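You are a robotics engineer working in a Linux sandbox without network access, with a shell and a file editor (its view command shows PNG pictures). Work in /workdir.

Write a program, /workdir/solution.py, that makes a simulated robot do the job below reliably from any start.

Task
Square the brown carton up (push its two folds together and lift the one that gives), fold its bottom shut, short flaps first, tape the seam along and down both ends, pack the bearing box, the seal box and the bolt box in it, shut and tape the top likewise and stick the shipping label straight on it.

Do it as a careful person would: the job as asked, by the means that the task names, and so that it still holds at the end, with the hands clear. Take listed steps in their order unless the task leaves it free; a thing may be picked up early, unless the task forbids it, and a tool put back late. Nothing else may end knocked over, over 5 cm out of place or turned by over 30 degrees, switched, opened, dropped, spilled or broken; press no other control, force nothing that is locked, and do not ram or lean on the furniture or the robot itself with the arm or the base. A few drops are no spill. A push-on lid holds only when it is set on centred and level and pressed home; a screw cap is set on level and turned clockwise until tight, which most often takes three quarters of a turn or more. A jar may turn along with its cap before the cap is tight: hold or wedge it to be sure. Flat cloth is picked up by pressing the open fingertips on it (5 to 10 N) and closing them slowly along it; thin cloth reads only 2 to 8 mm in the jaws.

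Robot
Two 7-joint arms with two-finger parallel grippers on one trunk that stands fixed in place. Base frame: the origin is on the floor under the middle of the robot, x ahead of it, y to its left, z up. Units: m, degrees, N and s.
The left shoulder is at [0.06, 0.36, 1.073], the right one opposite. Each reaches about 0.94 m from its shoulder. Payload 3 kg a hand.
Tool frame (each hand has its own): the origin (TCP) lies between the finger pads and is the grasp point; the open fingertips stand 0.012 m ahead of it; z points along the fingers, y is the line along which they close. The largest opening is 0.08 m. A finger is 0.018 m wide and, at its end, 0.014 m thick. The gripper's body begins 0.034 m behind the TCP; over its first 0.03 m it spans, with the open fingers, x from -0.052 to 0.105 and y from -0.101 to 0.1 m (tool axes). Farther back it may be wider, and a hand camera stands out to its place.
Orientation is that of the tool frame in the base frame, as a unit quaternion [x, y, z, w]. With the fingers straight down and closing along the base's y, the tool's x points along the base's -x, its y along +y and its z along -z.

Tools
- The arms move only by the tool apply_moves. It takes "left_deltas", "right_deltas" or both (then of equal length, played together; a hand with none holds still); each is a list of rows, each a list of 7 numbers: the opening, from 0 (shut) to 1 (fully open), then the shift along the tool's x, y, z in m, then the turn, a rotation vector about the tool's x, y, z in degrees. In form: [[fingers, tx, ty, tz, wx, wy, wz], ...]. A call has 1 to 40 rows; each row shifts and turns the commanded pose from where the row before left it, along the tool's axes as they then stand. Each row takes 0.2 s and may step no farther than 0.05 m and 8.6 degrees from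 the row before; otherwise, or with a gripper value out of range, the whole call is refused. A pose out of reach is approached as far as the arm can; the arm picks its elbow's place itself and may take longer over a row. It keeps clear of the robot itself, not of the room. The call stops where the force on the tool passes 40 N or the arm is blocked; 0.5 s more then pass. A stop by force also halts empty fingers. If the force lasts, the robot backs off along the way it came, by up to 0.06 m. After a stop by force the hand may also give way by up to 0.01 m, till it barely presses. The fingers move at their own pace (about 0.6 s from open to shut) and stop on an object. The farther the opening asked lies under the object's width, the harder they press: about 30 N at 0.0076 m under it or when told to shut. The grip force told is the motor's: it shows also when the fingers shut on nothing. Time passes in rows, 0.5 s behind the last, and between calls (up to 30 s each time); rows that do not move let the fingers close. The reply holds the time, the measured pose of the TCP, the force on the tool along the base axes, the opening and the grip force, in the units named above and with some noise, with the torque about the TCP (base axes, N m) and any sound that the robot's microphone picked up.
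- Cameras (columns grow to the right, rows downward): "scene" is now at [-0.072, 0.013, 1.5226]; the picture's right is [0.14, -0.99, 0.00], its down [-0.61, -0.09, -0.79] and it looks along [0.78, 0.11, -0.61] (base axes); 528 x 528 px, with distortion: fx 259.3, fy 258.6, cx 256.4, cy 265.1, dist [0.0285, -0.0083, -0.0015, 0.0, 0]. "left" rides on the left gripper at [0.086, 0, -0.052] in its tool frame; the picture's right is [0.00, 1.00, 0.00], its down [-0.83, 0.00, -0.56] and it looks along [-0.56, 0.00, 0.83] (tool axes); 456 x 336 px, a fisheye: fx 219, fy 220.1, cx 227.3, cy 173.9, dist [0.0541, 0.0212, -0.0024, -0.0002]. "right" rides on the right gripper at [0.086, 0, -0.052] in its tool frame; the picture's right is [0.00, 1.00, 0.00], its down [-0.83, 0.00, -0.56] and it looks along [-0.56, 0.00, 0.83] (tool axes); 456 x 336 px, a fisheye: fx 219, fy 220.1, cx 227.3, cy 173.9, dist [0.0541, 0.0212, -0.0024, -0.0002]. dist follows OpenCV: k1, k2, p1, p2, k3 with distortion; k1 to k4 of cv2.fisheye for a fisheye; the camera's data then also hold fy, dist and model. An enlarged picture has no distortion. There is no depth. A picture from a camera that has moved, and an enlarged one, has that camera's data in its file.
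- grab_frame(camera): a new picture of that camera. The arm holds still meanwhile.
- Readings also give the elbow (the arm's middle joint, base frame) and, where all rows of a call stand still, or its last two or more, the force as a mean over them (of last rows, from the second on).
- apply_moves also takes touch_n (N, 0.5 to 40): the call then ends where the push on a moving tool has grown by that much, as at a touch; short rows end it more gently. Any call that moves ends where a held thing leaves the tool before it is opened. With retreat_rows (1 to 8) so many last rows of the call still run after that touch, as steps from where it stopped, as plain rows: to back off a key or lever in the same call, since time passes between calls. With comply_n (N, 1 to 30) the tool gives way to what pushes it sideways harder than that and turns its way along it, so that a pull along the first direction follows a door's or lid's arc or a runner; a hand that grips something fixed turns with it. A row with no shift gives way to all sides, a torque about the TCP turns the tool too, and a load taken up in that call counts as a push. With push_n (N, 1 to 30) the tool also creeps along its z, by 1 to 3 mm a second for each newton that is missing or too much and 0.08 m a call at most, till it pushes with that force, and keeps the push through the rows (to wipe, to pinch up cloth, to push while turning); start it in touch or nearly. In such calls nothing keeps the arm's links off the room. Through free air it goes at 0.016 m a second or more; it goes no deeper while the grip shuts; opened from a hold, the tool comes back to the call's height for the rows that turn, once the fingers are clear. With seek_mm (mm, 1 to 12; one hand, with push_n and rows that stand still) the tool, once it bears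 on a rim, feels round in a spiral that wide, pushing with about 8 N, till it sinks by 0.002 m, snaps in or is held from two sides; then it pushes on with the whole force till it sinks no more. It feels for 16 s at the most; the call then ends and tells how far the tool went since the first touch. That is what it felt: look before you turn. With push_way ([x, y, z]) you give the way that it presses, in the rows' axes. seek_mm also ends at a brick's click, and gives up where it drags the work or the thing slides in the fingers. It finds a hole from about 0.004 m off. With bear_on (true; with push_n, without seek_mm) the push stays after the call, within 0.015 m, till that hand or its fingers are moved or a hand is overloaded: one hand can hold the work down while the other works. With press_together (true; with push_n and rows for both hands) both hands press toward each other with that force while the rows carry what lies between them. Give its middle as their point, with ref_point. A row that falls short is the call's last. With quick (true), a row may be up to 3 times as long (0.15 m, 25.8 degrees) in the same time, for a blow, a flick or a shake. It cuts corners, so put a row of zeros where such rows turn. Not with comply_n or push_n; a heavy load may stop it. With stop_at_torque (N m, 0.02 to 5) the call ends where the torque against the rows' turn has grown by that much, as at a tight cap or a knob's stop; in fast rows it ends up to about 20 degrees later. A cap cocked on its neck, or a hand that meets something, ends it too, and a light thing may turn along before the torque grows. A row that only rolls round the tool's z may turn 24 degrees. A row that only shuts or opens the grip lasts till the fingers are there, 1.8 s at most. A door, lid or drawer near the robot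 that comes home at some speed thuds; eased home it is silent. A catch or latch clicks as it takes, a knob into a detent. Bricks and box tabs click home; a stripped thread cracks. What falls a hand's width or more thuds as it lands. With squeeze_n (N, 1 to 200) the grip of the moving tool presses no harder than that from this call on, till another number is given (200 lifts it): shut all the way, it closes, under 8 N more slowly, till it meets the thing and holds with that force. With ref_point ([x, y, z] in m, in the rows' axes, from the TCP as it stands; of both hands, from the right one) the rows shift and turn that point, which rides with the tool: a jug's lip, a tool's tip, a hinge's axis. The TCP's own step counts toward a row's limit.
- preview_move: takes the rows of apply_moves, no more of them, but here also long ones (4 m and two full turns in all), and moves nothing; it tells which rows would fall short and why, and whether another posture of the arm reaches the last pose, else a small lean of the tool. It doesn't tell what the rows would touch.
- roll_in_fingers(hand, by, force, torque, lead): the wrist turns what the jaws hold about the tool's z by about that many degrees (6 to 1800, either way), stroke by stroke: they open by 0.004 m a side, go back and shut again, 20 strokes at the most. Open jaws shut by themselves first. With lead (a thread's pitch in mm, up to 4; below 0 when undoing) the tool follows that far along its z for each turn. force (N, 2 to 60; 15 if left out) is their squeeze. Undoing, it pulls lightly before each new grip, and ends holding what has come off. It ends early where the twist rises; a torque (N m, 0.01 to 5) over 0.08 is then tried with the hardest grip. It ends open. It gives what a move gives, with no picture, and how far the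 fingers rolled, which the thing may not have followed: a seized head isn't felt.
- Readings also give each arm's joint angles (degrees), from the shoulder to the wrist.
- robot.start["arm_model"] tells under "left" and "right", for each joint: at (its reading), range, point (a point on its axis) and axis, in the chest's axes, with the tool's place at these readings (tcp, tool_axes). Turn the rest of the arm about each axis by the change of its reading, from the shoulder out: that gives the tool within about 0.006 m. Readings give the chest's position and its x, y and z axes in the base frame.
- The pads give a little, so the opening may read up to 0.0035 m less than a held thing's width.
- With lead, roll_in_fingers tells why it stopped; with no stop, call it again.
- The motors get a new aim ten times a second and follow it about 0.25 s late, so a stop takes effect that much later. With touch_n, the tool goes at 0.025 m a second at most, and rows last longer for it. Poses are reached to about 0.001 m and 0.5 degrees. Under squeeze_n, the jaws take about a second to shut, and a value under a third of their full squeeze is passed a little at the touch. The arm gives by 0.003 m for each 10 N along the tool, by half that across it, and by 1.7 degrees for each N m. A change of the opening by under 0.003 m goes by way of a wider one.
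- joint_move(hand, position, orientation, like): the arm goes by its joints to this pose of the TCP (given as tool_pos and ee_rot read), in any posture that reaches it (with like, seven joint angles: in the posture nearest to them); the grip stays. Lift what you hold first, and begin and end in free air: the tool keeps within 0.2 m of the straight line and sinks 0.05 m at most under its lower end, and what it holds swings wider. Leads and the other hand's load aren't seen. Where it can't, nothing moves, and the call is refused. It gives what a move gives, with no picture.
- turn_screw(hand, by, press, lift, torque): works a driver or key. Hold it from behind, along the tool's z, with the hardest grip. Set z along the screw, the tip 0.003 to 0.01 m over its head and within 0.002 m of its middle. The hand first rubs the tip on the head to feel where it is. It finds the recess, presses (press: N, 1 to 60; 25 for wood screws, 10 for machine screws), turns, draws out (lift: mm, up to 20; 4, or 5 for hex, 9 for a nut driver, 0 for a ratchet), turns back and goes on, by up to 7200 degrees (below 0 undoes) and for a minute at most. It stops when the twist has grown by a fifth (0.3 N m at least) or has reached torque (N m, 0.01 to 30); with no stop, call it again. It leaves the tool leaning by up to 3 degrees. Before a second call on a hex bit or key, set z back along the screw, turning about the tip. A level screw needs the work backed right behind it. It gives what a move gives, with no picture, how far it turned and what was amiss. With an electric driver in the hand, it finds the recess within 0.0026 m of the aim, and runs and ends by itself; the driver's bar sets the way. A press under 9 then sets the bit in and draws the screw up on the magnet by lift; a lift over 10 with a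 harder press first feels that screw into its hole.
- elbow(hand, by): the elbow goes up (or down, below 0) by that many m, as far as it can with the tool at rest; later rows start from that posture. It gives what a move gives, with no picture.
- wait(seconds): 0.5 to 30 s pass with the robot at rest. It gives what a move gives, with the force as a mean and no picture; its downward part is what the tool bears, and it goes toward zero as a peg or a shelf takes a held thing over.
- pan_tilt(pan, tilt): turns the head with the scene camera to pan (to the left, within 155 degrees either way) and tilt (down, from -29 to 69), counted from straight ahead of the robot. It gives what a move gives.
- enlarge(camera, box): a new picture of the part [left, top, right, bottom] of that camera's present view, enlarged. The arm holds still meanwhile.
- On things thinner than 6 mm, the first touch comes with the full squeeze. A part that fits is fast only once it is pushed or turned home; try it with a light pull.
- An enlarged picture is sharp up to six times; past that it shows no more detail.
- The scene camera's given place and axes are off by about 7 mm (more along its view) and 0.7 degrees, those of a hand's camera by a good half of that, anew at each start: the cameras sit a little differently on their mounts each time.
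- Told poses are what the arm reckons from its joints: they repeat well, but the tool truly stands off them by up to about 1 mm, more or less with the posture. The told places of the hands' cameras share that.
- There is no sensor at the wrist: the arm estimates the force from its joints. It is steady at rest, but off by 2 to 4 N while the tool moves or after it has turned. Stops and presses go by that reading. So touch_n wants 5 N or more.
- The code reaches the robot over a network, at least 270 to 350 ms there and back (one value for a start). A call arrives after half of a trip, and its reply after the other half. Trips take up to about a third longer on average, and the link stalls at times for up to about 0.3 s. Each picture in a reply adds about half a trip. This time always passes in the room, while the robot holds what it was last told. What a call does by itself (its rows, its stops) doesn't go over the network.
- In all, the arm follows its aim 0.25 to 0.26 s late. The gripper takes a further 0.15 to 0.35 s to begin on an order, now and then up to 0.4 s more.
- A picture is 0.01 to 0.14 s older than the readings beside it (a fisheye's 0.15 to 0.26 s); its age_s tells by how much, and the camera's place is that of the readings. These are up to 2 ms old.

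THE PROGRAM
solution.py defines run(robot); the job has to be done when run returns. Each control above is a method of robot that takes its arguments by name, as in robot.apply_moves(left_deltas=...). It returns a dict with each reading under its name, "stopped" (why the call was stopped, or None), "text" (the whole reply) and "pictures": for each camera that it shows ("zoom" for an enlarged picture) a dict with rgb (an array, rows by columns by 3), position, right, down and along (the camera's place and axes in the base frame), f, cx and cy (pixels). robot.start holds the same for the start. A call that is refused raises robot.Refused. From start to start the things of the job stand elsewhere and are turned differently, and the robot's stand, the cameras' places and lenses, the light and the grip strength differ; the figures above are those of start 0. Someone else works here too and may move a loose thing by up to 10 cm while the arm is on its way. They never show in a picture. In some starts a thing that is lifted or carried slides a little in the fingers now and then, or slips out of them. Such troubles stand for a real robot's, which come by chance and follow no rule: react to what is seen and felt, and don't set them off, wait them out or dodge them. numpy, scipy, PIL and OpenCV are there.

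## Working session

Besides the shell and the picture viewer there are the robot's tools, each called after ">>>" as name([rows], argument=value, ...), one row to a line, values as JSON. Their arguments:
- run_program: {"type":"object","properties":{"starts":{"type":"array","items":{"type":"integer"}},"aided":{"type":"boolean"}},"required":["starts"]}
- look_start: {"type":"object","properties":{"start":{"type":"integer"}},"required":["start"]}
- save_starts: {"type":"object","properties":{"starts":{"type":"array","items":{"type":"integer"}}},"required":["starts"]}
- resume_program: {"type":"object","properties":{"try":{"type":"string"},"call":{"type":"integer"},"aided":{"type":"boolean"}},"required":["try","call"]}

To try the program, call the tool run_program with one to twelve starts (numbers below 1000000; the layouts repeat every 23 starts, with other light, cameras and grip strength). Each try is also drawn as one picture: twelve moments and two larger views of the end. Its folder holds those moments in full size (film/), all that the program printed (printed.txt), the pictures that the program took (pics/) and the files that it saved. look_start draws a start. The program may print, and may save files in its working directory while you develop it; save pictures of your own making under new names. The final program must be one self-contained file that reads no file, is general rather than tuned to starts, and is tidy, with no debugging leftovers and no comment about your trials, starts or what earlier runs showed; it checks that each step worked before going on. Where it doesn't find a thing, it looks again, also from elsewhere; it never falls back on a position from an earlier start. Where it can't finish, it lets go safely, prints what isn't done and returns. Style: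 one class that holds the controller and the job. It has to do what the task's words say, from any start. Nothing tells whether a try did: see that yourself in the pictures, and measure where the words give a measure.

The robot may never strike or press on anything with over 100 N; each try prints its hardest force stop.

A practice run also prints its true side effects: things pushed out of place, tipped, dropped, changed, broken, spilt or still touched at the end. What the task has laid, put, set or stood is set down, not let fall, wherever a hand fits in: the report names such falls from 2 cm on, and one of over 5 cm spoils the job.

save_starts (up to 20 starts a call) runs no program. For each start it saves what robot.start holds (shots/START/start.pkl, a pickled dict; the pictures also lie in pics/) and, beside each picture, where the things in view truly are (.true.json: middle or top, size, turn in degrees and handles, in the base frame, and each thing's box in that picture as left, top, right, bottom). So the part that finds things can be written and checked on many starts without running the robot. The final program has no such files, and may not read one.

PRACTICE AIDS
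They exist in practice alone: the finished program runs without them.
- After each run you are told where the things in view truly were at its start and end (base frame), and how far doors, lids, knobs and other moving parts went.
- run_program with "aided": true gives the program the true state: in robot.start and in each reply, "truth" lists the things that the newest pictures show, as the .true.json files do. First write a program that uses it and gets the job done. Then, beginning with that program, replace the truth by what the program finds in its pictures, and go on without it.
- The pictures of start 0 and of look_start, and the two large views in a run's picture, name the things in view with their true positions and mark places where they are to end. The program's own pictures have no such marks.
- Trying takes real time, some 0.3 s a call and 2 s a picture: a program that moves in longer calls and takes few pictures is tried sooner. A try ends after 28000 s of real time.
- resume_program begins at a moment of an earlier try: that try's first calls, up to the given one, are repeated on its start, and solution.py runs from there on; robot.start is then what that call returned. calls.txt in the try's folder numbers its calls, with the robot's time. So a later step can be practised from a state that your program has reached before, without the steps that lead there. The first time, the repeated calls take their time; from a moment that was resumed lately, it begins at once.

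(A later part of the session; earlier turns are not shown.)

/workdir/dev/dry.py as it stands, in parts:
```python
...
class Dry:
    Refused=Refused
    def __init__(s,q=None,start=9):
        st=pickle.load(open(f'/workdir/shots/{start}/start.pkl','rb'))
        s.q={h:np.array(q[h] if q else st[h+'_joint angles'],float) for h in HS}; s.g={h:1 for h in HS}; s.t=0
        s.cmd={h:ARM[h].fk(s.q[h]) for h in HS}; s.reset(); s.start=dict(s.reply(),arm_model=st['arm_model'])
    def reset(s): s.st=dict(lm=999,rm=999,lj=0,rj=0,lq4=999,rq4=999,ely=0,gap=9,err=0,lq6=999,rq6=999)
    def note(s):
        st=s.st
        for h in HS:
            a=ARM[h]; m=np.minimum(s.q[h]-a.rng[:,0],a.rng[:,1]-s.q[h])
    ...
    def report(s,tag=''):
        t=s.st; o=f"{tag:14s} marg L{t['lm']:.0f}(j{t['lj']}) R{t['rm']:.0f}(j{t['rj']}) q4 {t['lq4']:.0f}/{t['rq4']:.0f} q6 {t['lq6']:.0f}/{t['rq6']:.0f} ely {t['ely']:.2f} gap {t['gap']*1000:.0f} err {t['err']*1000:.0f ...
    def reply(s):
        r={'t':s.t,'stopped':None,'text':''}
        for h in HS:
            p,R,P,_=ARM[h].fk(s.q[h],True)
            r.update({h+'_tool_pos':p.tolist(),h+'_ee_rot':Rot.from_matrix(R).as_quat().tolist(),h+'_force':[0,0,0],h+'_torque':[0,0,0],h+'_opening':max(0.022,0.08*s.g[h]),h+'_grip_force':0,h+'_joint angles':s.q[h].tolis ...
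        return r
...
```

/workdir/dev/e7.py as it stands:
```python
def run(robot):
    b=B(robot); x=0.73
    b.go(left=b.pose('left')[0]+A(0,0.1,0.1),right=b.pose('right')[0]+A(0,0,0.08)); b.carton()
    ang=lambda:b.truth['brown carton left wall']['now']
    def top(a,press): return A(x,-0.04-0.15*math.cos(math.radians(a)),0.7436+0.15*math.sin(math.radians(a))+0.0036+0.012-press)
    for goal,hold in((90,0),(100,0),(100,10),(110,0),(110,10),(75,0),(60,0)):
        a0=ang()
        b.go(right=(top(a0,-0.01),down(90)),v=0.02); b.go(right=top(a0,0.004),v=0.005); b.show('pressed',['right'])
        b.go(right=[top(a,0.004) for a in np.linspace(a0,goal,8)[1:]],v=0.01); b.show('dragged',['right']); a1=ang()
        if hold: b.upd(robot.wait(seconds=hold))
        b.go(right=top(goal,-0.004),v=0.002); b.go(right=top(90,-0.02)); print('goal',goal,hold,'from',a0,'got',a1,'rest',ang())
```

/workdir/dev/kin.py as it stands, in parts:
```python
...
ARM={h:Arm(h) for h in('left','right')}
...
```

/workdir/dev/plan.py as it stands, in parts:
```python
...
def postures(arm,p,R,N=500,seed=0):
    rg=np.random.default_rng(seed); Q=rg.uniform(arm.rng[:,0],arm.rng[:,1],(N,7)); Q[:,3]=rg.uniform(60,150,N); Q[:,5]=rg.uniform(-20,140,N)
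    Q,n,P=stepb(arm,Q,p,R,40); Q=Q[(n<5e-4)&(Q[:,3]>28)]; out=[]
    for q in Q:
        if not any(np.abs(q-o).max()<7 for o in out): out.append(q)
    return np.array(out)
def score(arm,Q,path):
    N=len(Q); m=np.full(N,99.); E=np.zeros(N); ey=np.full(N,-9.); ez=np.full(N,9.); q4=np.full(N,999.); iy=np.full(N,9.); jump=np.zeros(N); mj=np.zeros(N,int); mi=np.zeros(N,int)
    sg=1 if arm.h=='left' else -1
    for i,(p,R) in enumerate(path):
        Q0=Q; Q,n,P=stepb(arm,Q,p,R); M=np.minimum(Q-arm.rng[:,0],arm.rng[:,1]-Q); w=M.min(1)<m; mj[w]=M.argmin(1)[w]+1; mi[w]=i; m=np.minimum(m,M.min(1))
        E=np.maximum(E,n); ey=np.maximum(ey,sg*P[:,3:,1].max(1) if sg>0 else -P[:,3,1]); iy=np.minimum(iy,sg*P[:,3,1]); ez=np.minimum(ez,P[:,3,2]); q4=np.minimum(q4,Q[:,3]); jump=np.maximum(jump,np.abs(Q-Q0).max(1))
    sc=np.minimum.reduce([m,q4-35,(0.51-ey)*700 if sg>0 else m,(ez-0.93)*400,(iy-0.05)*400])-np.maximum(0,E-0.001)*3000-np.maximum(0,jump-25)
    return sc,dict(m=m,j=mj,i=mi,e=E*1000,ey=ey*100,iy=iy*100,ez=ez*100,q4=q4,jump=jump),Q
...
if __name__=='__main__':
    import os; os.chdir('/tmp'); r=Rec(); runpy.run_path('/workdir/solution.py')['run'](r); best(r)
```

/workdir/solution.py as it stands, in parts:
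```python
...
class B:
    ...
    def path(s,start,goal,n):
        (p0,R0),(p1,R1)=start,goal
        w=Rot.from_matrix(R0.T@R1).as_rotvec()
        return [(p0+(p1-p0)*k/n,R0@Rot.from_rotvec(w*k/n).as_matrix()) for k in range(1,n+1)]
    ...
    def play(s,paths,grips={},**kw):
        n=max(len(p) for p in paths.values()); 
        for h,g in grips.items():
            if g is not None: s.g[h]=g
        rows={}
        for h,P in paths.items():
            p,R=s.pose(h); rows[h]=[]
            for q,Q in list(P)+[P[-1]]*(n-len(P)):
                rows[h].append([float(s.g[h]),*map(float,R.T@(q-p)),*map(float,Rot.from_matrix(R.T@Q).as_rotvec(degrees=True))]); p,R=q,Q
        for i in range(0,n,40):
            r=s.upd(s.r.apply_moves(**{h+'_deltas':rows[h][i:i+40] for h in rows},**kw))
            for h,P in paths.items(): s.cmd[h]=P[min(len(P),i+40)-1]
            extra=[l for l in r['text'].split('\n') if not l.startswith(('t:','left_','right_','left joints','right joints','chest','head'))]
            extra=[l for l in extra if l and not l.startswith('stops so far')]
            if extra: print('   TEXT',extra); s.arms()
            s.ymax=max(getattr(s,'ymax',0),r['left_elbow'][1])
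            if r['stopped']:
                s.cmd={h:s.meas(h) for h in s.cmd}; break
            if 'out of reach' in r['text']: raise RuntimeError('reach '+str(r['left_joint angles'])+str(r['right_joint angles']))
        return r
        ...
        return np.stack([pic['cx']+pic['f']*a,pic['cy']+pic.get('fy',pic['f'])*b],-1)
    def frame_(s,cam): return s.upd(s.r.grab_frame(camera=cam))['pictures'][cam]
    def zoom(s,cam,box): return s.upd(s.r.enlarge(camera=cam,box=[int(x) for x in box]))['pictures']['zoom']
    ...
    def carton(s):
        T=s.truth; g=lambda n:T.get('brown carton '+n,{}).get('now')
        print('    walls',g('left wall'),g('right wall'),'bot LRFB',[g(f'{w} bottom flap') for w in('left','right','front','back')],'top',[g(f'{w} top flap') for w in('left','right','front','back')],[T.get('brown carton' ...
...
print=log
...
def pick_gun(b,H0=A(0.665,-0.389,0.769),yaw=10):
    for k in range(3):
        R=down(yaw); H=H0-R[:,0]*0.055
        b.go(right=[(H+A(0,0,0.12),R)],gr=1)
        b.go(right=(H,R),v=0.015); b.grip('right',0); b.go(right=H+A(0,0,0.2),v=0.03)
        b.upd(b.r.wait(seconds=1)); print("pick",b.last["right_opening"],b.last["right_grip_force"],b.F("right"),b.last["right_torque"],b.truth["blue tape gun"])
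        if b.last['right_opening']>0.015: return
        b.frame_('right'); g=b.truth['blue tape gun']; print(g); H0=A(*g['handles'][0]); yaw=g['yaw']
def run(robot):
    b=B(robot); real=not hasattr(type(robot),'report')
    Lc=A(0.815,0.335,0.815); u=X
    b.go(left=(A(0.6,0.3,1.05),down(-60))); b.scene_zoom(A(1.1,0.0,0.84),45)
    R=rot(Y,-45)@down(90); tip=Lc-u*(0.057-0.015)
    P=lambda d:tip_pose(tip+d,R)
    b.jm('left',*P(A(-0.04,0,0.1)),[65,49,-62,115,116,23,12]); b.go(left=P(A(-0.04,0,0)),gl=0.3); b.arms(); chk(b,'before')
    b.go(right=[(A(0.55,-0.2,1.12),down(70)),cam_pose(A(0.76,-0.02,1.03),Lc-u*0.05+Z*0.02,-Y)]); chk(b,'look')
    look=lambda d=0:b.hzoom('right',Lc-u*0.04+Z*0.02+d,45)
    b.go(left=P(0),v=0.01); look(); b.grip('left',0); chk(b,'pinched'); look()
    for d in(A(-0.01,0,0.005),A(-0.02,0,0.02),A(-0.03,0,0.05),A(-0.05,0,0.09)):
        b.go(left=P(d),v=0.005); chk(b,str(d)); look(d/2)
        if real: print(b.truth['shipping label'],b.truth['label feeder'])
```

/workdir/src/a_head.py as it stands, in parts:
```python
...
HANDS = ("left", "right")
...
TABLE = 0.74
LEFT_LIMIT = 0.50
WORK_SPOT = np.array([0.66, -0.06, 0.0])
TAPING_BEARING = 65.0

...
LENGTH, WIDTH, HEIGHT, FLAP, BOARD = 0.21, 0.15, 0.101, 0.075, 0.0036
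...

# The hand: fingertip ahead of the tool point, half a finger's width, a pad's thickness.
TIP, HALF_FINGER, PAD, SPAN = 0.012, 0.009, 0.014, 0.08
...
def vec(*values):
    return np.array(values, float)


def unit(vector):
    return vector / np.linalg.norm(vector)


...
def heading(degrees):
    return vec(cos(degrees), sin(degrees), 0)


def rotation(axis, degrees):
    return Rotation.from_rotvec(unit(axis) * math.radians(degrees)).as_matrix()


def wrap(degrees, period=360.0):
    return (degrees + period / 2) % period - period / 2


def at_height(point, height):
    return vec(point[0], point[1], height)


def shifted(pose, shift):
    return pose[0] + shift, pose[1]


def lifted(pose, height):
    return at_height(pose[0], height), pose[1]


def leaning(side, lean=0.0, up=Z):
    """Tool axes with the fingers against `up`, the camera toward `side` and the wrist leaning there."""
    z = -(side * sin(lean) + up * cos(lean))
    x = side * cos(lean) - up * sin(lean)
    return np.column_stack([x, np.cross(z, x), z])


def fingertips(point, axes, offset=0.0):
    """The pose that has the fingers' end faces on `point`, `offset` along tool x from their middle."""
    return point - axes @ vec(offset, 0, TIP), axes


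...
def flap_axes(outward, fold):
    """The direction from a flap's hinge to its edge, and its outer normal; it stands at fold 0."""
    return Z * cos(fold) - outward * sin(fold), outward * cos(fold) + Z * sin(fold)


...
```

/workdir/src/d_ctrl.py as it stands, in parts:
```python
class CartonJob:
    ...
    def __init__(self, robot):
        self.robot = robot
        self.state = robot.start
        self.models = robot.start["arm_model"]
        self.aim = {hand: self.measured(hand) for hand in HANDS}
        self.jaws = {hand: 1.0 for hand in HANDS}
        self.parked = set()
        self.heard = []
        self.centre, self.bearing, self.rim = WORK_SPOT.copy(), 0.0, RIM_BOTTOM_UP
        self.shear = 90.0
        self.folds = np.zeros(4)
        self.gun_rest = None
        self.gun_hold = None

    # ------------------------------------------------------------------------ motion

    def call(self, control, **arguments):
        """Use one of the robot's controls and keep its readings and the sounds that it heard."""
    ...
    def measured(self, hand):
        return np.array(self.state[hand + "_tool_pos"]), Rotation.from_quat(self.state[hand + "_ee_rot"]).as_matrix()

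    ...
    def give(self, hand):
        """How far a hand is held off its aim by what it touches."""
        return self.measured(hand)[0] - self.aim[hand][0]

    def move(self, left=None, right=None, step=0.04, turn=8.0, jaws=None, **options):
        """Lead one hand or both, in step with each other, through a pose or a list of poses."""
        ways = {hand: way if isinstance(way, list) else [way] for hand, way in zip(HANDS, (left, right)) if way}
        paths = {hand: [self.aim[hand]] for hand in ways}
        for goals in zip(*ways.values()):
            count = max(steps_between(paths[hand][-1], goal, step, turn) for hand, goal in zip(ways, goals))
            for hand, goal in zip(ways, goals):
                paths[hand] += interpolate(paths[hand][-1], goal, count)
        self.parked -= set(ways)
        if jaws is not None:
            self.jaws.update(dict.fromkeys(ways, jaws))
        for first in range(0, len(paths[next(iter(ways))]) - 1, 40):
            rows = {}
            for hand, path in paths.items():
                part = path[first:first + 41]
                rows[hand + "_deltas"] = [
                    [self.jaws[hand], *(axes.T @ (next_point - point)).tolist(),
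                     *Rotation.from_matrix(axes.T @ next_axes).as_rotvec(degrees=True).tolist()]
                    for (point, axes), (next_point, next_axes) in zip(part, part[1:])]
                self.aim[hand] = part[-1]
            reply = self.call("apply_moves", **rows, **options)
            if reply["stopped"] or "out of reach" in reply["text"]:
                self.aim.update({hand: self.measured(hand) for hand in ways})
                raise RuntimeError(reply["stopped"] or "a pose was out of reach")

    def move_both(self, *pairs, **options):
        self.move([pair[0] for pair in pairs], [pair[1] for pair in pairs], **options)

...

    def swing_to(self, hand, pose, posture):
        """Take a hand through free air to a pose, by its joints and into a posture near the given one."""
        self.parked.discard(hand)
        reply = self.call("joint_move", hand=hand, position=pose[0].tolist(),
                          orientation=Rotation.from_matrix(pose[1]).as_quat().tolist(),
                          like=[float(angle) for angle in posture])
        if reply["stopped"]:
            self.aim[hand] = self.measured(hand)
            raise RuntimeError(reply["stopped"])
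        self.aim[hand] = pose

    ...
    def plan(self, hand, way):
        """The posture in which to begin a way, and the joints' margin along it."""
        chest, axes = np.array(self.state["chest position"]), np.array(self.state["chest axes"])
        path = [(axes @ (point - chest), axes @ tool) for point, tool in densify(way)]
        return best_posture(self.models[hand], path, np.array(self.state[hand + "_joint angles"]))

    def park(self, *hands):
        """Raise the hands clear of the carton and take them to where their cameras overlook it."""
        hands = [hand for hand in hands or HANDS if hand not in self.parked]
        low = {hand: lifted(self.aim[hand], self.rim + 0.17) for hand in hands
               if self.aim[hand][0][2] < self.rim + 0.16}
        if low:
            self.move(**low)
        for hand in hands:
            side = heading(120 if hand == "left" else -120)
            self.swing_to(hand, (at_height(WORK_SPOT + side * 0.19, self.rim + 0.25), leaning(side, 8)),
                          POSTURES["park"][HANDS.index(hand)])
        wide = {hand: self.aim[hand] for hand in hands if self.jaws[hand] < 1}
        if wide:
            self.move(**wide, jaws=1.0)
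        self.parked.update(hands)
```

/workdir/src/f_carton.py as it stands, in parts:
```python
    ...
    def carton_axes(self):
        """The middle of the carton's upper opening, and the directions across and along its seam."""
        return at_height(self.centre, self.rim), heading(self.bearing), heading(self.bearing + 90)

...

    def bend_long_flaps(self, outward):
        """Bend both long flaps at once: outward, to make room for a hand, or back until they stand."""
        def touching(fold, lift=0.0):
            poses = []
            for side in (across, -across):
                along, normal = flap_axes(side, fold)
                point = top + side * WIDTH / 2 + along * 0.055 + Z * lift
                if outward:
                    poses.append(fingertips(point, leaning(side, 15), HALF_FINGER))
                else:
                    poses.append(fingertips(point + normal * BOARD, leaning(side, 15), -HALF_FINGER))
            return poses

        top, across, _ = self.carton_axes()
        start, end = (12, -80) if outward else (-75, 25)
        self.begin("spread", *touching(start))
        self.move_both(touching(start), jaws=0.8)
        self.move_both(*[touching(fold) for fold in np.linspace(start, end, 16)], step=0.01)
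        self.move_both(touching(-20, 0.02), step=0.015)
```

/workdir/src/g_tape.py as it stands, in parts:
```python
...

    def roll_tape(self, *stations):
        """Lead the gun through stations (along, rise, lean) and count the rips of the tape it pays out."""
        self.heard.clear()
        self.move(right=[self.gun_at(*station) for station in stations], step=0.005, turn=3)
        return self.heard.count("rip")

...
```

```bash
cd /workdir/src && python3 - <<'P'
s=open('a_head.py').read()
s=s.replace("# The hand: fingertip","""# What is packed, from the bottom of the pile up: length, width and height.
BOXES = {"bearing box": (0.056, 0.056, 0.024), "seal box": (0.052, 0.052, 0.020), "bolt box": (0.085, 0.045, 0.034)}
PICKING_SPOT = np.array([0.76, 0.15, 0.0])
PACKING_TILT = 24.0

# The label and its feeder, in axes at the label's middle: x from its free end to the feeder's back.
LABEL_LENGTH, LABEL_WIDTH, LABEL_HEIGHT = 0.114, 0.076, 0.815
FEEDER_OFFSET, FEEDER_SIZE = 0.026, (0.118, 0.120, 0.075)

# The hand: fingertip""")
s+='''

def block(centre, bearing, size):
    """An upright solid standing on the table: its middle, its axes and its half sizes."""
    return at_height(centre, TABLE + size[2] / 2), rotation(Z, bearing), np.array(size) / 2


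def hand_blocks(pose, opening):
    """The solids of a hand: body, rear boss, camera, its bracket, the wrist and the fingers."""
    parts = [((0, 0, -0.067), (0.019, 0.1, 0.033)), ((-0.04, 0, -0.064), (0.012, 0.017, 0.018)),
             ((0.091, 0, -0.0675), (0.017, 0.012, 0.0165)), ((0.05, 0, -0.085), (0.03, 0.012, 0.012)),
             ((0, 0, -0.135), (0.044, 0.044, 0.03))]
    for side in (1, -1):
        parts += [((0, side * (opening + PAD) / 2, -0.004), (HALF_FINGER, PAD / 2, 0.016)),
                  ((0, side * (opening / 2 + 0.011), -0.027), (HALF_FINGER, 0.011, 0.007))]
    return [(pose[0] + pose[1] @ middle, pose[1], np.array(half)) for middle, half in parts]


def clearance(solids, obstacles):
    """The least gap between two sets of solids, by separating axes; below zero where they overlap."""
    least = math.inf
    for (middle, axes, half), (other, other_axes, other_half) in itertools.product(solids, obstacles):
        if np.linalg.norm(other - middle) - np.linalg.norm(half) - np.linalg.norm(other_half) > min(least, 0.03):
            continue
        ways = np.vstack([axes.T, other_axes.T, np.cross(axes.T[:, None], other_axes.T).reshape(9, 3)])
        ways /= np.maximum(np.linalg.norm(ways, axis=1, keepdims=True), 1e-9)
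        least = min(least, np.max(np.abs(ways @ (other - middle)) - np.abs(ways @ axes) @ half
                                  - np.abs(ways @ other_axes) @ other_half))
    return least
'''
open('a_head.py','w').write(s)
s=open('f_carton.py').read()
i=s.index("    def bend_long_flaps")
s=s[:i]+'''    def spread_long_flaps(self):
        """Bend both long flaps outward, to make room for a hand."""
        def inside(fold, lift=0.0):
            return [fingertips(top + side * WIDTH / 2 + flap_axes(side, fold)[0] * 0.055 + Z * lift,
                               leaning(side, 15), HALF_FINGER) for side in (across, -across)]

        self.find_carton()
        top, across, _ = self.carton_axes()
        self.begin("spread", *inside(12))
        self.move_both(inside(12), jaws=0.8)
        self.move_both(*[inside(fold) for fold in np.linspace(12, -80, 16)], step=0.01)
        self.move_both(inside(-50), inside(-20, 0.02), step=0.015)
        self.folds[:2] = -40

    def raise_long_flaps(self):
        """Push both long flaps back from outside until they stand upright again."""
        def outside(reach):
            return [fingertips(top + side * reach + Z * 0.048, leaning(side, 15), -HALF_FINGER)
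                    for side in (across, -across)]

        self.find_carton()
        top, across, _ = self.carton_axes()
        self.begin("spread", *outside(0.145))
        self.move_both(outside(0.145), jaws=0.8)
        self.move_both(outside(0.075), outside(0.11), step=0.01)
        self.folds[:2] = 0
'''
open('f_carton.py','w').write(s)
s=open('d_ctrl.py').read()
s=s.replace("""        self.gun_hold = None
""","""        self.gun_hold = None
        self.boxes = {}
        self.packed = []
        self.label = None
""")
s=s.replace("    def park(self","""    def stretch(self, hand, pose):
        \"\"\"How far from its shoulder the wrist of an arm would be at a pose.\"\"\"
        shoulder = np.array(self.state["chest position"]) + self.models[hand]["point"][0]
        to_shoulder = shoulder - (pose[0] - pose[1][:, 2] * 0.207)
        along = to_shoulder @ pose[1][:, 2]
        return math.hypot(along, math.sqrt(to_shoulder @ to_shoulder - along ** 2) - 0.088)

    def park(self""")
open('d_ctrl.py','w').write(s)
s=open('a_head.py').read()
s=s.replace("LEFT_LIMIT = 0.50\n","LEFT_LIMIT = 0.50\nFULL_STRETCH = 0.712\n")
open('a_head.py','w').write(s)
P
cat > h_pack.py <<'EOF'

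    # ------------------------------------------------------------------------ packing

    def obstacles(self, but=None):
        """The feeder with its label, the loose boxes and the open carton, as solids."""
        centre, bearing = self.label
        solids = [block(centre + heading(bearing) * FEEDER_OFFSET, bearing, FEEDER_SIZE),
                  (centre, rotation(Z, bearing), vec(LABEL_LENGTH / 2, LABEL_WIDTH / 2, 0.001)),
                  block(self.centre, self.bearing, (WIDTH + 2 * BOARD, LENGTH + 2 * BOARD, self.rim - TABLE + FLAP))]
        top, across, along = self.carton_axes()
        for side, fold in zip((-across, across), self.folds):
            edge, normal = flap_axes(side, fold)
            solids.append((top + side * WIDTH / 2 + edge * FLAP / 2, np.column_stack([edge, normal, along]),
                           vec(FLAP / 2, BOARD, LENGTH / 2)))
        return solids + [block(*place, BOXES[name]) for name, place in self.boxes.items() if name != but]

    def grasp_options(self, name):
        """Ways to take a box with the tilt that lets the hand into the carton, the roomiest first."""
        centre, bearing = self.boxes[name]
        length, width, height = BOXES[name]
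        obstacles, options = self.obstacles(but=name), []
        for turn in range(0, 360, 90 if length == width else 180):
            azimuth = (bearing + turn + 60) % 360 - 60
            grasp = (at_height(centre, TABLE + min(height + 0.001, 0.028)), leaning(heading(azimuth), -PACKING_TILT))
            room = min(clearance(hand_blocks(shifted(grasp, Z * lift), width + 0.02), obstacles)
                       for lift in (0, 0.03, 0.06, 0.1))
            if room > 0.004 and self.stretch("left", grasp) < FULL_STRETCH:
                options.append((abs(azimuth - 90) / 9000 - min(room, 0.02), azimuth, grasp))
        return [option[1:] for option in sorted(options, key=lambda option: option[0])]

    def carrying_way(self, grasp, azimuth):
        """From above a grasp to above the carton, turning the camera to the carton's far side."""
        top, across, _ = self.carton_axes()
        start, goal = at_height(grasp[0], self.rim + 0.135), at_height(top + across * 0.012, self.rim + 0.135)
        return [(start + (goal - start) * k, leaning(heading(azimuth + (self.bearing - azimuth) * k), -PACKING_TILT))
                for k in np.linspace(0, 1, 5)]

    def drag_options(self, name):
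        """Straight drags of a box under the fingertips, those that end nearest the picking spot first."""
        def pressing(point):
            away = unit(at_height(point - self.models["left"]["point"][0], 0))
            for lean in range(0, 42, 2):
                pose = fingertips(at_height(point, TABLE + BOXES[name][2]), leaning(away, -lean), -HALF_FINGER)
                if self.stretch("left", shifted(pose, -Z * 0.003)) < FULL_STRETCH:
                    return pose
            return None

        centre, bearing = self.boxes[name]
        obstacles = self.obstacles(but=name)
        goals = [centre + heading(angle) * distance
                 for angle in range(0, 360, 12) for distance in (0.03, 0.055, 0.08, 0.11)]
        for goal in sorted(goals, key=lambda goal: np.linalg.norm(at_height(goal, 0) - PICKING_SPOT)):
            points = np.linspace(centre, goal, 6)
            if clearance([block(point, bearing, BOXES[name]) for point in points[1:]], obstacles) < 0.008:
                continue
            way = [pressing(point) for point in points]
            if all(way) and all(clearance(hand_blocks(pose, 0.02), obstacles) > 0.002 for pose in way):
                yield way

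    def drag_box(self, name):
        """Draw a box that cannot be gripped where it stands toward the picking spot."""
        for way in itertools.islice(self.drag_options(name), 6):
            hover = shifted(way[0], Z * 0.16)
            posture, margin = self.plan("left", [hover, *way, shifted(way[-1], Z * 0.16)])
            if margin > 0:
                self.swing_to("left", hover, posture)
                self.move(left=shifted(way[0], Z * 0.012), jaws=0.25)
                self.move(left=[shifted(pose, -Z * 0.002) for pose in way], step=0.005)
                self.move(left=shifted(way[-1], Z * 0.01), step=0.004)
                self.move(left=shifted(way[-1], Z * 0.16))
                self.boxes[name] = (way[-1][0], self.boxes[name][1])
                return
        raise RuntimeError(f"there is no way to reach the {name}")

    def pack_box(self, name):
        """Put a box on the pile in the middle of the carton."""
        width = BOXES[name][1]
        floor = TABLE + BOARD + sum(BOXES[other][2] for other in self.packed)
        self.find_carton()
        for _ in range(6):
            self.find_box(name)
            for azimuth, grasp in self.grasp_options(name):
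                carry = self.carrying_way(grasp, azimuth)
                place = lifted(carry[-1], floor + grasp[0][2] - TABLE)
                posture, margin = self.plan("left", [carry[0], grasp, *carry, place])
                if margin > 0:
                    break
            else:
                self.drag_box(name)
                continue
            self.swing_to("left", carry[0], posture)
            self.move(left=shifted(grasp, Z * 0.04), jaws=min(1.0, (width + 0.02) / SPAN))
            self.move(left=grasp, step=0.01)
            if abs(self.grip("left", 0.0) - width) > 0.005:
                raise RuntimeError(f"the {name} is not in the hand")
            self.move(left=shifted(grasp, Z * 0.02), step=0.01)
            self.move(left=carry)
            self.move(left=shifted(place, Z * 0.012), step=0.015)
            self.move(left=place, step=0.003)
            self.grip("left", (width + 0.012) / SPAN)
            self.move(left=carry[-1], step=0.02)
            self.packed.append(name)
            del self.boxes[name]
            return
        raise RuntimeError(f"the {name} cannot be gripped")
EOF
cat > e_see.py <<'EOF'
EOF
cat > i_label.py <<'EOF'
EOF
cat > j_job.py <<'EOF'

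    # ------------------------------------------------------------------------ the job

    def steps(self):
        return [
            ("bringing the carton to the work spot", self.slide_flat_carton),
            ("opening the carton", self.open_carton),
            ("squaring its corners", self.true_corners),
            ("standing it bottom up", self.stand_bottom_up),
            ("folding the short bottom flaps", self.fold_short_flaps),
            ("folding the long bottom flaps", self.fold_long_flaps),
            ("taping the bottom", self.tape_seam),
            ("turning the carton upright", self.turn_upright),
            ("spreading the top flaps", self.spread_long_flaps),
            *[(f"packing the {name}", lambda name=name: self.pack_box(name)) for name in BOXES],
            ("raising the top flaps", self.raise_long_flaps),
            ("folding the short top flaps", self.fold_short_flaps),
            ("folding the long top flaps", self.fold_long_flaps),
            ("taping the top", self.tape_seam),
        ]
EOF
cat > z_dev.py <<'EOF'


# ============================================================================ development only
import pickle, base64, time, os
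np.set_printoptions(precision=4, suppress=True, linewidth=170)
_LOG = []
def log(*a):
    _LOG.append(' '.join(str(x) for x in a))
    with open('log.txt', 'a') as f: f.write(_LOG[-1] + '\n')
SKIP = ('robot', 'state', 'models', 'dry')
class Dev(CartonJob):
    def __init__(s, robot):
        super().__init__(robot); s.dry = hasattr(type(robot), 'report'); s.truth = {}; s.fresh = {}; s.npic = 0; s.take(robot.start)
    def take(s, r):
        tr = r.get('truth')
        if tr:
            for t in (tr['things'] if isinstance(tr, dict) else tr): s.truth[t['name']] = t; s.fresh[t['name']] = t
    def call(s, control, **kw):
        r = super().call(control, **kw); s.take(r)
        extra = [l for l in r['text'].split('\n') if l and not l.startswith(('t:', 'left_', 'right_', 'chest', 'head ', 'stops so far'))]
        if control in ('apply_moves', 'joint_move', 'elbow') and extra: log('      TEXT', extra)
        return r
    def where(s):
        import sys
        f = sys._getframe(2)
        while f.f_code.co_name in ('move', 'move_both', 'begin', 'swing_to', 'grip', 'roll_tape'): f = f.f_back
        return f'{f.f_code.co_name[:14]}:{f.f_lineno}'
    def line(s, hands):
        tag = s.where()
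        if s.dry: return log(s.robot.report(f'{tag:20s}'))
        L = s.state
        log(f'  {tag:20s} t{L["t"]:.0f}', *[f"| {h[0]} {np.round(np.array(L[h+'_tool_pos'])*1000).astype(int)} e{np.round(s.give(h)*1000,1)} F{np.round(L[h+'_force']).astype(int)} o{L[h+'_opening']*1000:.0f}" for h in hands], s.flaps() if VERBOSE else '')
    def flaps(s):
        g = lambda n: s.truth.get('brown carton ' + n, {}).get('now')
        k = 'bottom' if s.rim > 0.9 else 'top'
        return f"w{g('left wall')} {[g(f'{w} {k} flap') for w in ('front', 'back', 'left', 'right')]}".replace(' ', '')
    def move(s, left=None, right=None, **kw):
        try: super().move(left, right, **kw)
        finally: s.line([h for h, w in zip(HANDS, (left, right)) if w])
    def grip(s, hand, jaws, **kw):
        o = super().grip(hand, jaws, **kw); s.line([hand]); return o
    def swing_to(s, hand, pose, posture):
        if posture is None: posture = s.state[hand + '_joint angles']
        super().swing_to(hand, pose, posture)
        if s.dry: s.robot.reset()
        elif s.where()[:4] != 'park': log(f'  {s.where():20s} jm {hand}', np.round(s.state[hand + '_joint angles']).astype(int))
    def plan(s, hand, way):
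        t = time.time(); q, m = super().plan(hand, way); log('    plan', hand, None if q is None else np.round(q).astype(int), f'margin {m:.0f} cpu {time.time()-t:.1f}'); return q, m
    def shoot(s, tag, *cams):
        if s.dry: return
        s.fresh = {}; pics = {}
        for c in cams: pics[c] = s.call('grab_frame', camera=c)['pictures'][c]
        if SAVE:
            pickle.dump(dict(pics=pics, truth=dict(s.fresh), state={k: v for k, v in s.state.items() if k not in ('pictures', 'truth')}, job={k: getattr(s, k) for k in ('centre', 'bearing', 'rim', 'shear', 'folds', 'jaws')}), open(f'see_{s.npic:03d}_{tag}.pkl', 'wb')); s.npic += 1
    def true_carton(s):
        T = s.fresh; g = lambda n: T.get('brown carton' + n)
        if g('') is None: s.shoot('extra', 'scene', *HANDS); T = s.fresh
        if g('') is None: T = s.truth; log('    (stale front wall)')
        return vec(*g('')['centre']), g('')['yaw'], g('')['tilt'], T
    def find_flat_carton(s):
        s.park(); s.shoot('flat', *HANDS)
        if s.dry: return
        c, yaw, _, _ = s.true_carton(); s.bearing = yaw + 90; s.centre = at_height(c - heading(s.bearing + 90) * 0.075, 0); log('    flat', s.centre, s.bearing)
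    def find_lying_carton(s):
        s.park(); s.shoot('lying', *HANDS)
        if s.dry: return
        c, yaw, tilt, T = s.true_carton(); s.bearing = yaw + 90; s.centre = at_height(c, 0); s.shear = s.truth['brown carton left wall']['now']; log('    lying', s.centre, s.bearing, s.shear, 'tilt', tilt)
    def find_carton(s):
        s.park(); s.shoot('stand', *HANDS)
        if s.dry: return
        c, yaw, tilt, T = s.true_carton(); s.bearing = wrap(yaw + 90 - 45, 180) + 45; s.centre = at_height(c + heading(s.bearing) * 0.0768 * np.sign(heading(s.bearing) @ (s.centre - c)), 0)
        a = s.truth['brown carton left wall']['now']
        back = T.get('brown carton back wall')
        if back: s.centre = at_height((c + back['centre']) / 2, 0)
        k = 'bottom' if s.rim > 0.9 else 'top'; f = [s.truth.get(f'brown carton {w} {k} flap', {}).get('now', 0) for w in ('front', 'back', 'left', 'right')]
        if heading(s.bearing) @ (s.centre - c) < 0: f[:2] = f[1], f[0]
        s.folds = vec(*f); log('    stand', s.centre, s.bearing, 'z', c[2], 'tilt', tilt, 'shear', a, 'folds', s.folds)
    def look_at(s, hand, point, side, tag, height=0.3):
        pose = (at_height(point + side * 0.02, TABLE + height), leaning(side, -12))
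        q, m = s.plan(hand, [pose]); s.swing_to(hand, pose, q); s.shoot(tag, hand)
    def find_gun(s):
        s.park(); s.look_at('right', vec(0.72, -0.36, 0), -X, 'gun')
        if s.dry: return vec(0.724, -0.379, 0.769), 10
        g = s.truth['blue tape gun']; log('    gun', g['handles'], g['yaw'], g['tilt']); return vec(*g['handles'][0]) + heading(g['yaw']) * 0.06, g['yaw']
    def find_gun_in_hand(s):
        s.shoot('held', 'right')
        if not s.dry:
            g = s.truth['blue tape gun']; p, R = s.measured('right'); log('    gun in hand: handle', R.T @ (g['handles'][0] - p), 'centre', R.T @ (g['centre'] - p))
    def find_box(s, name):
        s.look_at('left', vec(0.72, 0.27, 0), -X, 'boxes', 0.33)
        if s.dry:
            s.label = (vec(.815, .335, .815), 0)
            for n, p in zip(BOXES, ((.65, .34), (.66, .24), (.91, .175))):
                if n not in s.packed: s.boxes.setdefault(n, (vec(*p, 0), 87))
            return
        T = s.truth; s.label = (vec(*T['shipping label']['centre']), T['shipping label']['yaw'] + 90)
        s.boxes = {n: (at_height(T[n]['centre'], 0), T[n]['yaw']) for n in BOXES if n not in s.packed}
        log('    boxes', {n[:4]: (T[n]['centre'], T[n]['yaw'], T[n]['tilt']) for n in BOXES}, 'feeder', T['label feeder']['centre'])
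def run(robot):
    job = Dev(robot)
    if STATE: job.__dict__.update(pickle.loads(base64.b64decode(STATE)))
    for i, (name, step) in enumerate(job.steps()):
        if i < FIRST or i > LAST: continue
        log(f'== {i} {name} t={job.state["t"]}')
        pickle.dump({k: v for k, v in job.__dict__.items() if k not in SKIP}, open(f'state_{i}_{job.state["t"]}.pkl', 'wb'))
        try: (EXPERIMENT.get(i) or (lambda j: step()))(job)
        except RuntimeError as e: log('FAILED', e, {h: np.round(job.state[h + '_joint angles']).astype(int) for h in HANDS}); job.shoot('fail', 'scene', *HANDS); return
    log(f'== {i + 1 if LAST >= i else LAST + 1} end t={job.state["t"]}')
    pickle.dump({k: v for k, v in job.__dict__.items() if k not in SKIP}, open(f'state_{min(i, LAST) + 1}_{job.state["t"]}.pkl', 'wb'))
EXPERIMENT = {}
EOF
cd /workdir; cat > build.py <<'EOF'
#!/usr/bin/env python3
"""build.py [--from TRY STEP] [--to STEP] [--exp file] [--dev file] [--final] [--nosave] [--quiet]: puts src/ together as solution.py"""
import sys, glob, base64, re, py_compile
a=sys.argv[1:]; opt=lambda k,n=1:a[a.index(k)+1:a.index(k)+1+n] if k in a else None
src=''.join(open(f).read() for f in sorted(glob.glob('/workdir/src/[a-j]_*.py')))
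if '--final' in a: src+=open('/workdir/src/k_run.py').read()
else:
    state,first='',0
    if opt('--from',2):
        t,first=opt('--from',2); d=glob.glob(f'/workdir/runs/{int(t):03d}_*')[0]; f=glob.glob(f'{d}/state_{first}_*.pkl')[0]
        state=base64.b64encode(open(f,'rb').read()).decode(); tt=float(f.split('_')[-1][:-4])
        calls=[l.split() for l in open(d+'/calls.txt') if re.match(r'\s*\d+ ',l)]
        n=min(calls,key=lambda c:abs(float(c[1])-tt)); print('resume',d.split('/')[-1],'call',n)
    if opt('--first'): first=opt('--first')[0]
    src+=open('/workdir/src/'+(opt('--dev') or ['z_dev.py'])[0]).read()
    src+=f"STATE={state!r}\nFIRST,LAST={first},{(opt('--to') or [99])[0]}\nSAVE={'--nosave' not in a}\nVERBOSE={'--quiet' not in a}\n"
    if opt('--exp'): src+=open(opt('--exp')[0]).read()
open('/workdir/solution.py','w').write(src); py_compile.compile('/workdir/solution.py',doraise=True)
EOF
chmod +x build.py
python3 - <<'P'
s=open('/workdir/dev/dry.py').read()
s=s.replace("h+'_opening':max(0.022,0.08*s.g[h])","h+'_opening':max(s.held,0.08*s.g[h])").replace("    Refused=Refused\n","    Refused=Refused; held=0.022\n")
s=s.replace("r={'t':s.t,'stopped':None,'text':''}","r={'t':s.t,'stopped':None,'text':'','chest position':[0,0,1.073],'chest axes':np.eye(3).tolist()}")
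open('/workdir/dev/dry.py','w').write(s)
P
cat > dev/legs.py <<'EOF'
"""records every leg of solution.py on the stand-in and prints the best postures (pairs for two-hand legs)"""
import sys,os,runpy; sys.path.insert(0,'/workdir/dev'); os.chdir('/tmp')
import numpy as np, dry, plan
from kin import ARM
if os.path.exists('log.txt'): os.remove('log.txt')
G=runpy.run_path('/workdir/solution.py'); Dev=G['Dev']; G=Dev.move.__globals__
r=plan.Rec(); names={h:['start'] for h in dry.HS}; cur=['']
ob,os_=Dev.begin,Dev.swing_to
def begin(s,step,*a,**k): cur[0]=step; ob(s,step,*a,**k); cur[0]=''
def swing(s,hand,pose,q): names[hand].append(cur[0] or s.where()); os_(s,hand,pose,q)
Dev.begin,Dev.swing_to=begin,swing
Dev.give=lambda s,h:np.array([0,.01 if h=='left' else -.01,0])
Dev.plan=lambda s,h,w:(np.zeros(7),10)
op=Dev.pack_box
def pack(s,n): r.held=G['BOXES'][n][1]; op(s,n); r.held=.022
Dev.pack_box=pack
G['run'](r); print([l for l in open('log.txt') if 'FAIL' in l])
want=sys.argv[1:]
for h in dry.HS:
    for k,leg in enumerate(r.legs[h]):
        n=names[h][k]
        if k==0 or (want and not any(n.startswith(w) for w in want)) or (not want and n[:4] in('park','look')): continue
        Q=plan.postures(ARM[h],*leg[0],N=300)
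        if not len(Q): print(h,n,'no posture'); continue
        sc,info,Qe=plan.score(ARM[h],Q,leg); seen=[]
        for i in np.argsort(-sc):
            if any(np.abs(Q[i]-o).max()<25 for o in seen): continue
            seen.append(Q[i])
            print(h[0],n,k,f'sc {sc[i]:.0f}',' '.join(f'{a} {v[i]:.0f}' for a,v in info.items()),f'/{len(leg)}',plan.fmt(Q[i]))
            if len(seen)==2: break
EOF
./build.py && time python3 dev/legs.py
```

```text
["FAILED there is no way to reach the bolt box {'left': array([ -4, -28,   4, 153,   2,  55,  -2]), 'right': array([ 28,   6,   5, 125,  -1,  49,  33])}\n"]
l square 2 sc 54 m 54 j 2 i 11 e 0 ey 32 iy 26 ez 124 q4 93 jump 5 /32 [20,15,1,93,0,72,-69]
l square 2 sc 53 m 53 j 2 i 11 e 0 ey 36 iy 31 ez 123 q4 93 jump 5 /32 [-3,17,26,93,-8,72,-65]
l tip 4 sc 31 m 34 j 7 i 8 e 0 ey 27 iy 14 ez 115 q4 66 jump 10 /36 [80,11,-62,118,84,39,-144]
l tip 4 sc 28 m 28 j 7 i 8 e 0 ey 30 iy 20 ez 116 q4 67 jump 12 /36 [54,6,-33,118,79,34,-143]
l short 6 sc 66 m 66 j 4 i 4 e 0 ey 29 iy 22 ez 130 q4 101 jump 4 /17 [43,15,-31,102,52,65,-10]
l short 6 sc 65 m 65 j 4 i 4 e 0 ey 32 iy 28 ez 131 q4 102 jump 3 /17 [13,13,3,103,45,61,-6]
l long 8 sc 29 m 58 j 4 i 0 e 0 ey 29 iy 22 ez 126 q4 64 jump 7 /33 [30,34,2,64,-1,82,-83]
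l long 8 sc 29 m 56 j 2 i 23 e 0 ey 33 iy 26 ez 125 q4 64 jump 6 /33 [14,37,28,64,-16,83,-76]
l hold 10 sc 35 m 47 j 2 i 28 e 0 ey 40 iy 28 ez 122 q4 70 jump 13 /34 [14,9,24,109,-11,44,19]
l hold 10 sc 34 m 55 j 4 i 11 e 0 ey 34 iy 24 ez 125 q4 69 jump 14 /34 [41,8,-4,109,-5,43,15]
l turn 12 sc 30 m 30 j 7 i 87 e 0 ey 22 iy 13 ez 114 q4 66 jump 11 /94 [55,39,-58,83,81,89,-135]
l turn 12 sc 19 m 19 j 7 i 87 e 0 ey 27 iy 20 ez 116 q4 67 jump 13 /94 [36,29,-28,84,64,77,-132]
l spread 14 sc 57 m 61 j 2 i 4 e 0 ey 33 iy 31 ez 128 q4 92 jump 4 /15 [0,29,34,92,-3,56,-59]
l spread 14 sc 57 m 65 j 2 i 4 e 0 ey 28 iy 25 ez 129 q4 92 jump 4 /15 [24,25,5,92,13,57,-68]
l pack_box:757 17 sc 13 m 32 j 2 i 32 e 0 ey 34 iy 13 ez 112 q4 48 jump 7 /44 [35,34,-41,91,18,88,-13]
l pack_box:757 17 sc 13 m 17 j 3 i 32 e 0 ey 34 iy 12 ez 111 q4 48 jump 7 /44 [-135,-41,124,90,27,91,-19]
l pack_box:757 20 sc 13 m 34 j 2 i 27 e 0 ey 26 iy 13 ez 113 q4 48 jump 13 /38 [46,23,-32,107,-13,60,-70]
l pack_box:757 20 sc 13 m 15 j 3 i 27 e 0 ey 23 iy 12 ez 113 q4 48 jump 13 /38 [-122,-27,134,107,-5,59,-75]
r square 2 sc 58 m 58 j 2 i 11 e 0 ey 34 iy 30 ez 126 q4 101 jump 6 /31 [12,9,-2,101,0,69,-80]
r square 2 sc 56 m 56 j 2 i 11 e 0 ey 39 iy 36 ez 125 q4 101 jump 5 /31 [-18,11,30,101,-6,70,-76]
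r true 4 sc 58 m 67 j 4 i 6 e 0 ey 30 iy 28 ez 131 q4 93 jump 5 /14 [19,15,1,93,0,72,-69]
r true 4 sc 58 m 68 j 4 i 6 e 0 ey 33 iy 32 ez 131 q4 93 jump 5 /14 [-3,17,27,93,-8,72,-65]
r tip 6 sc 31 m 31 j 7 i 8 e 0 ey 29 iy 16 ez 115 q4 67 jump 9 /36 [91,26,-93,122,91,65,-151]
r tip 6 sc 28 m 28 j 6 i 9 e 0 ey 54 iy 41 ez 117 q4 71 jump 11 /36 [-78,18,92,125,54,28,-139]
r short 8 sc 64 m 64 j 4 i 4 e 0 ey 28 iy 21 ez 130 q4 104 jump 4 /17 [58,19,-62,104,58,79,-22]
r short 8 sc 63 m 63 j 4 i 4 e 0 ey 32 iy 26 ez 132 q4 105 jump 4 /17 [37,12,-37,105,50,73,-18]
r swing 10 sc 60 m 60 j 4 i 12 e 0 ey 40 iy 34 ez 132 q4 102 jump 5 /25 [-22,14,57,102,-12,70,-52]
r swing 10 sc 59 m 59 j 4 i 12 e 0 ey 27 iy 21 ez 134 q4 102 jump 5 /25 [79,13,-54,103,11,70,-68]
r long 12 sc 46 m 46 j 4 i 18 e 0 ey 36 iy 18 ez 131 q4 113 jump 12 /21 [102,-1,-84,120,30,43,-67]
r long 12 sc 46 m 46 j 4 i 17 e 0 ey 35 iy 20 ez 133 q4 113 jump 10 /21 [74,0,-56,120,32,43,-68]
r take_gun:616 15 sc 11 m 11 j 7 i 49 e 0 ey 41 iy 30 ez 114 q4 46 jump 21 /154 [20,27,-25,97,13,59,-19]
r take_gun:616 15 sc 9 m 9 j 7 i 49 e 0 ey 36 iy 24 ez 114 q4 47 jump 21 /154 [43,38,-56,95,34,65,-31]
r turn 17 sc 29 m 29 j 7 i 87 e 0 ey 25 iy 12 ez 114 q4 71 jump 9 /94 [116,36,-108,133,93,52,-118]
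r turn 17 sc 22 m 22 j 7 i 87 e 0 ey 39 iy 19 ez 116 q4 72 jump 16 /94 [63,-11,-42,136,56,15,-105]
r spread 19 sc 64 m 64 j 4 i 9 e 0 ey 25 iy 21 ez 130 q4 103 jump 4 /15 [57,22,-43,103,34,61,-90]
r spread 19 sc 62 m 62 j 4 i 9 e 0 ey 29 iy 26 ez 131 q4 103 jump 4 /15 [34,17,-16,103,23,57,-84]
real	0m6.013s
user	0m5.705s
sys	0m0.119s
```

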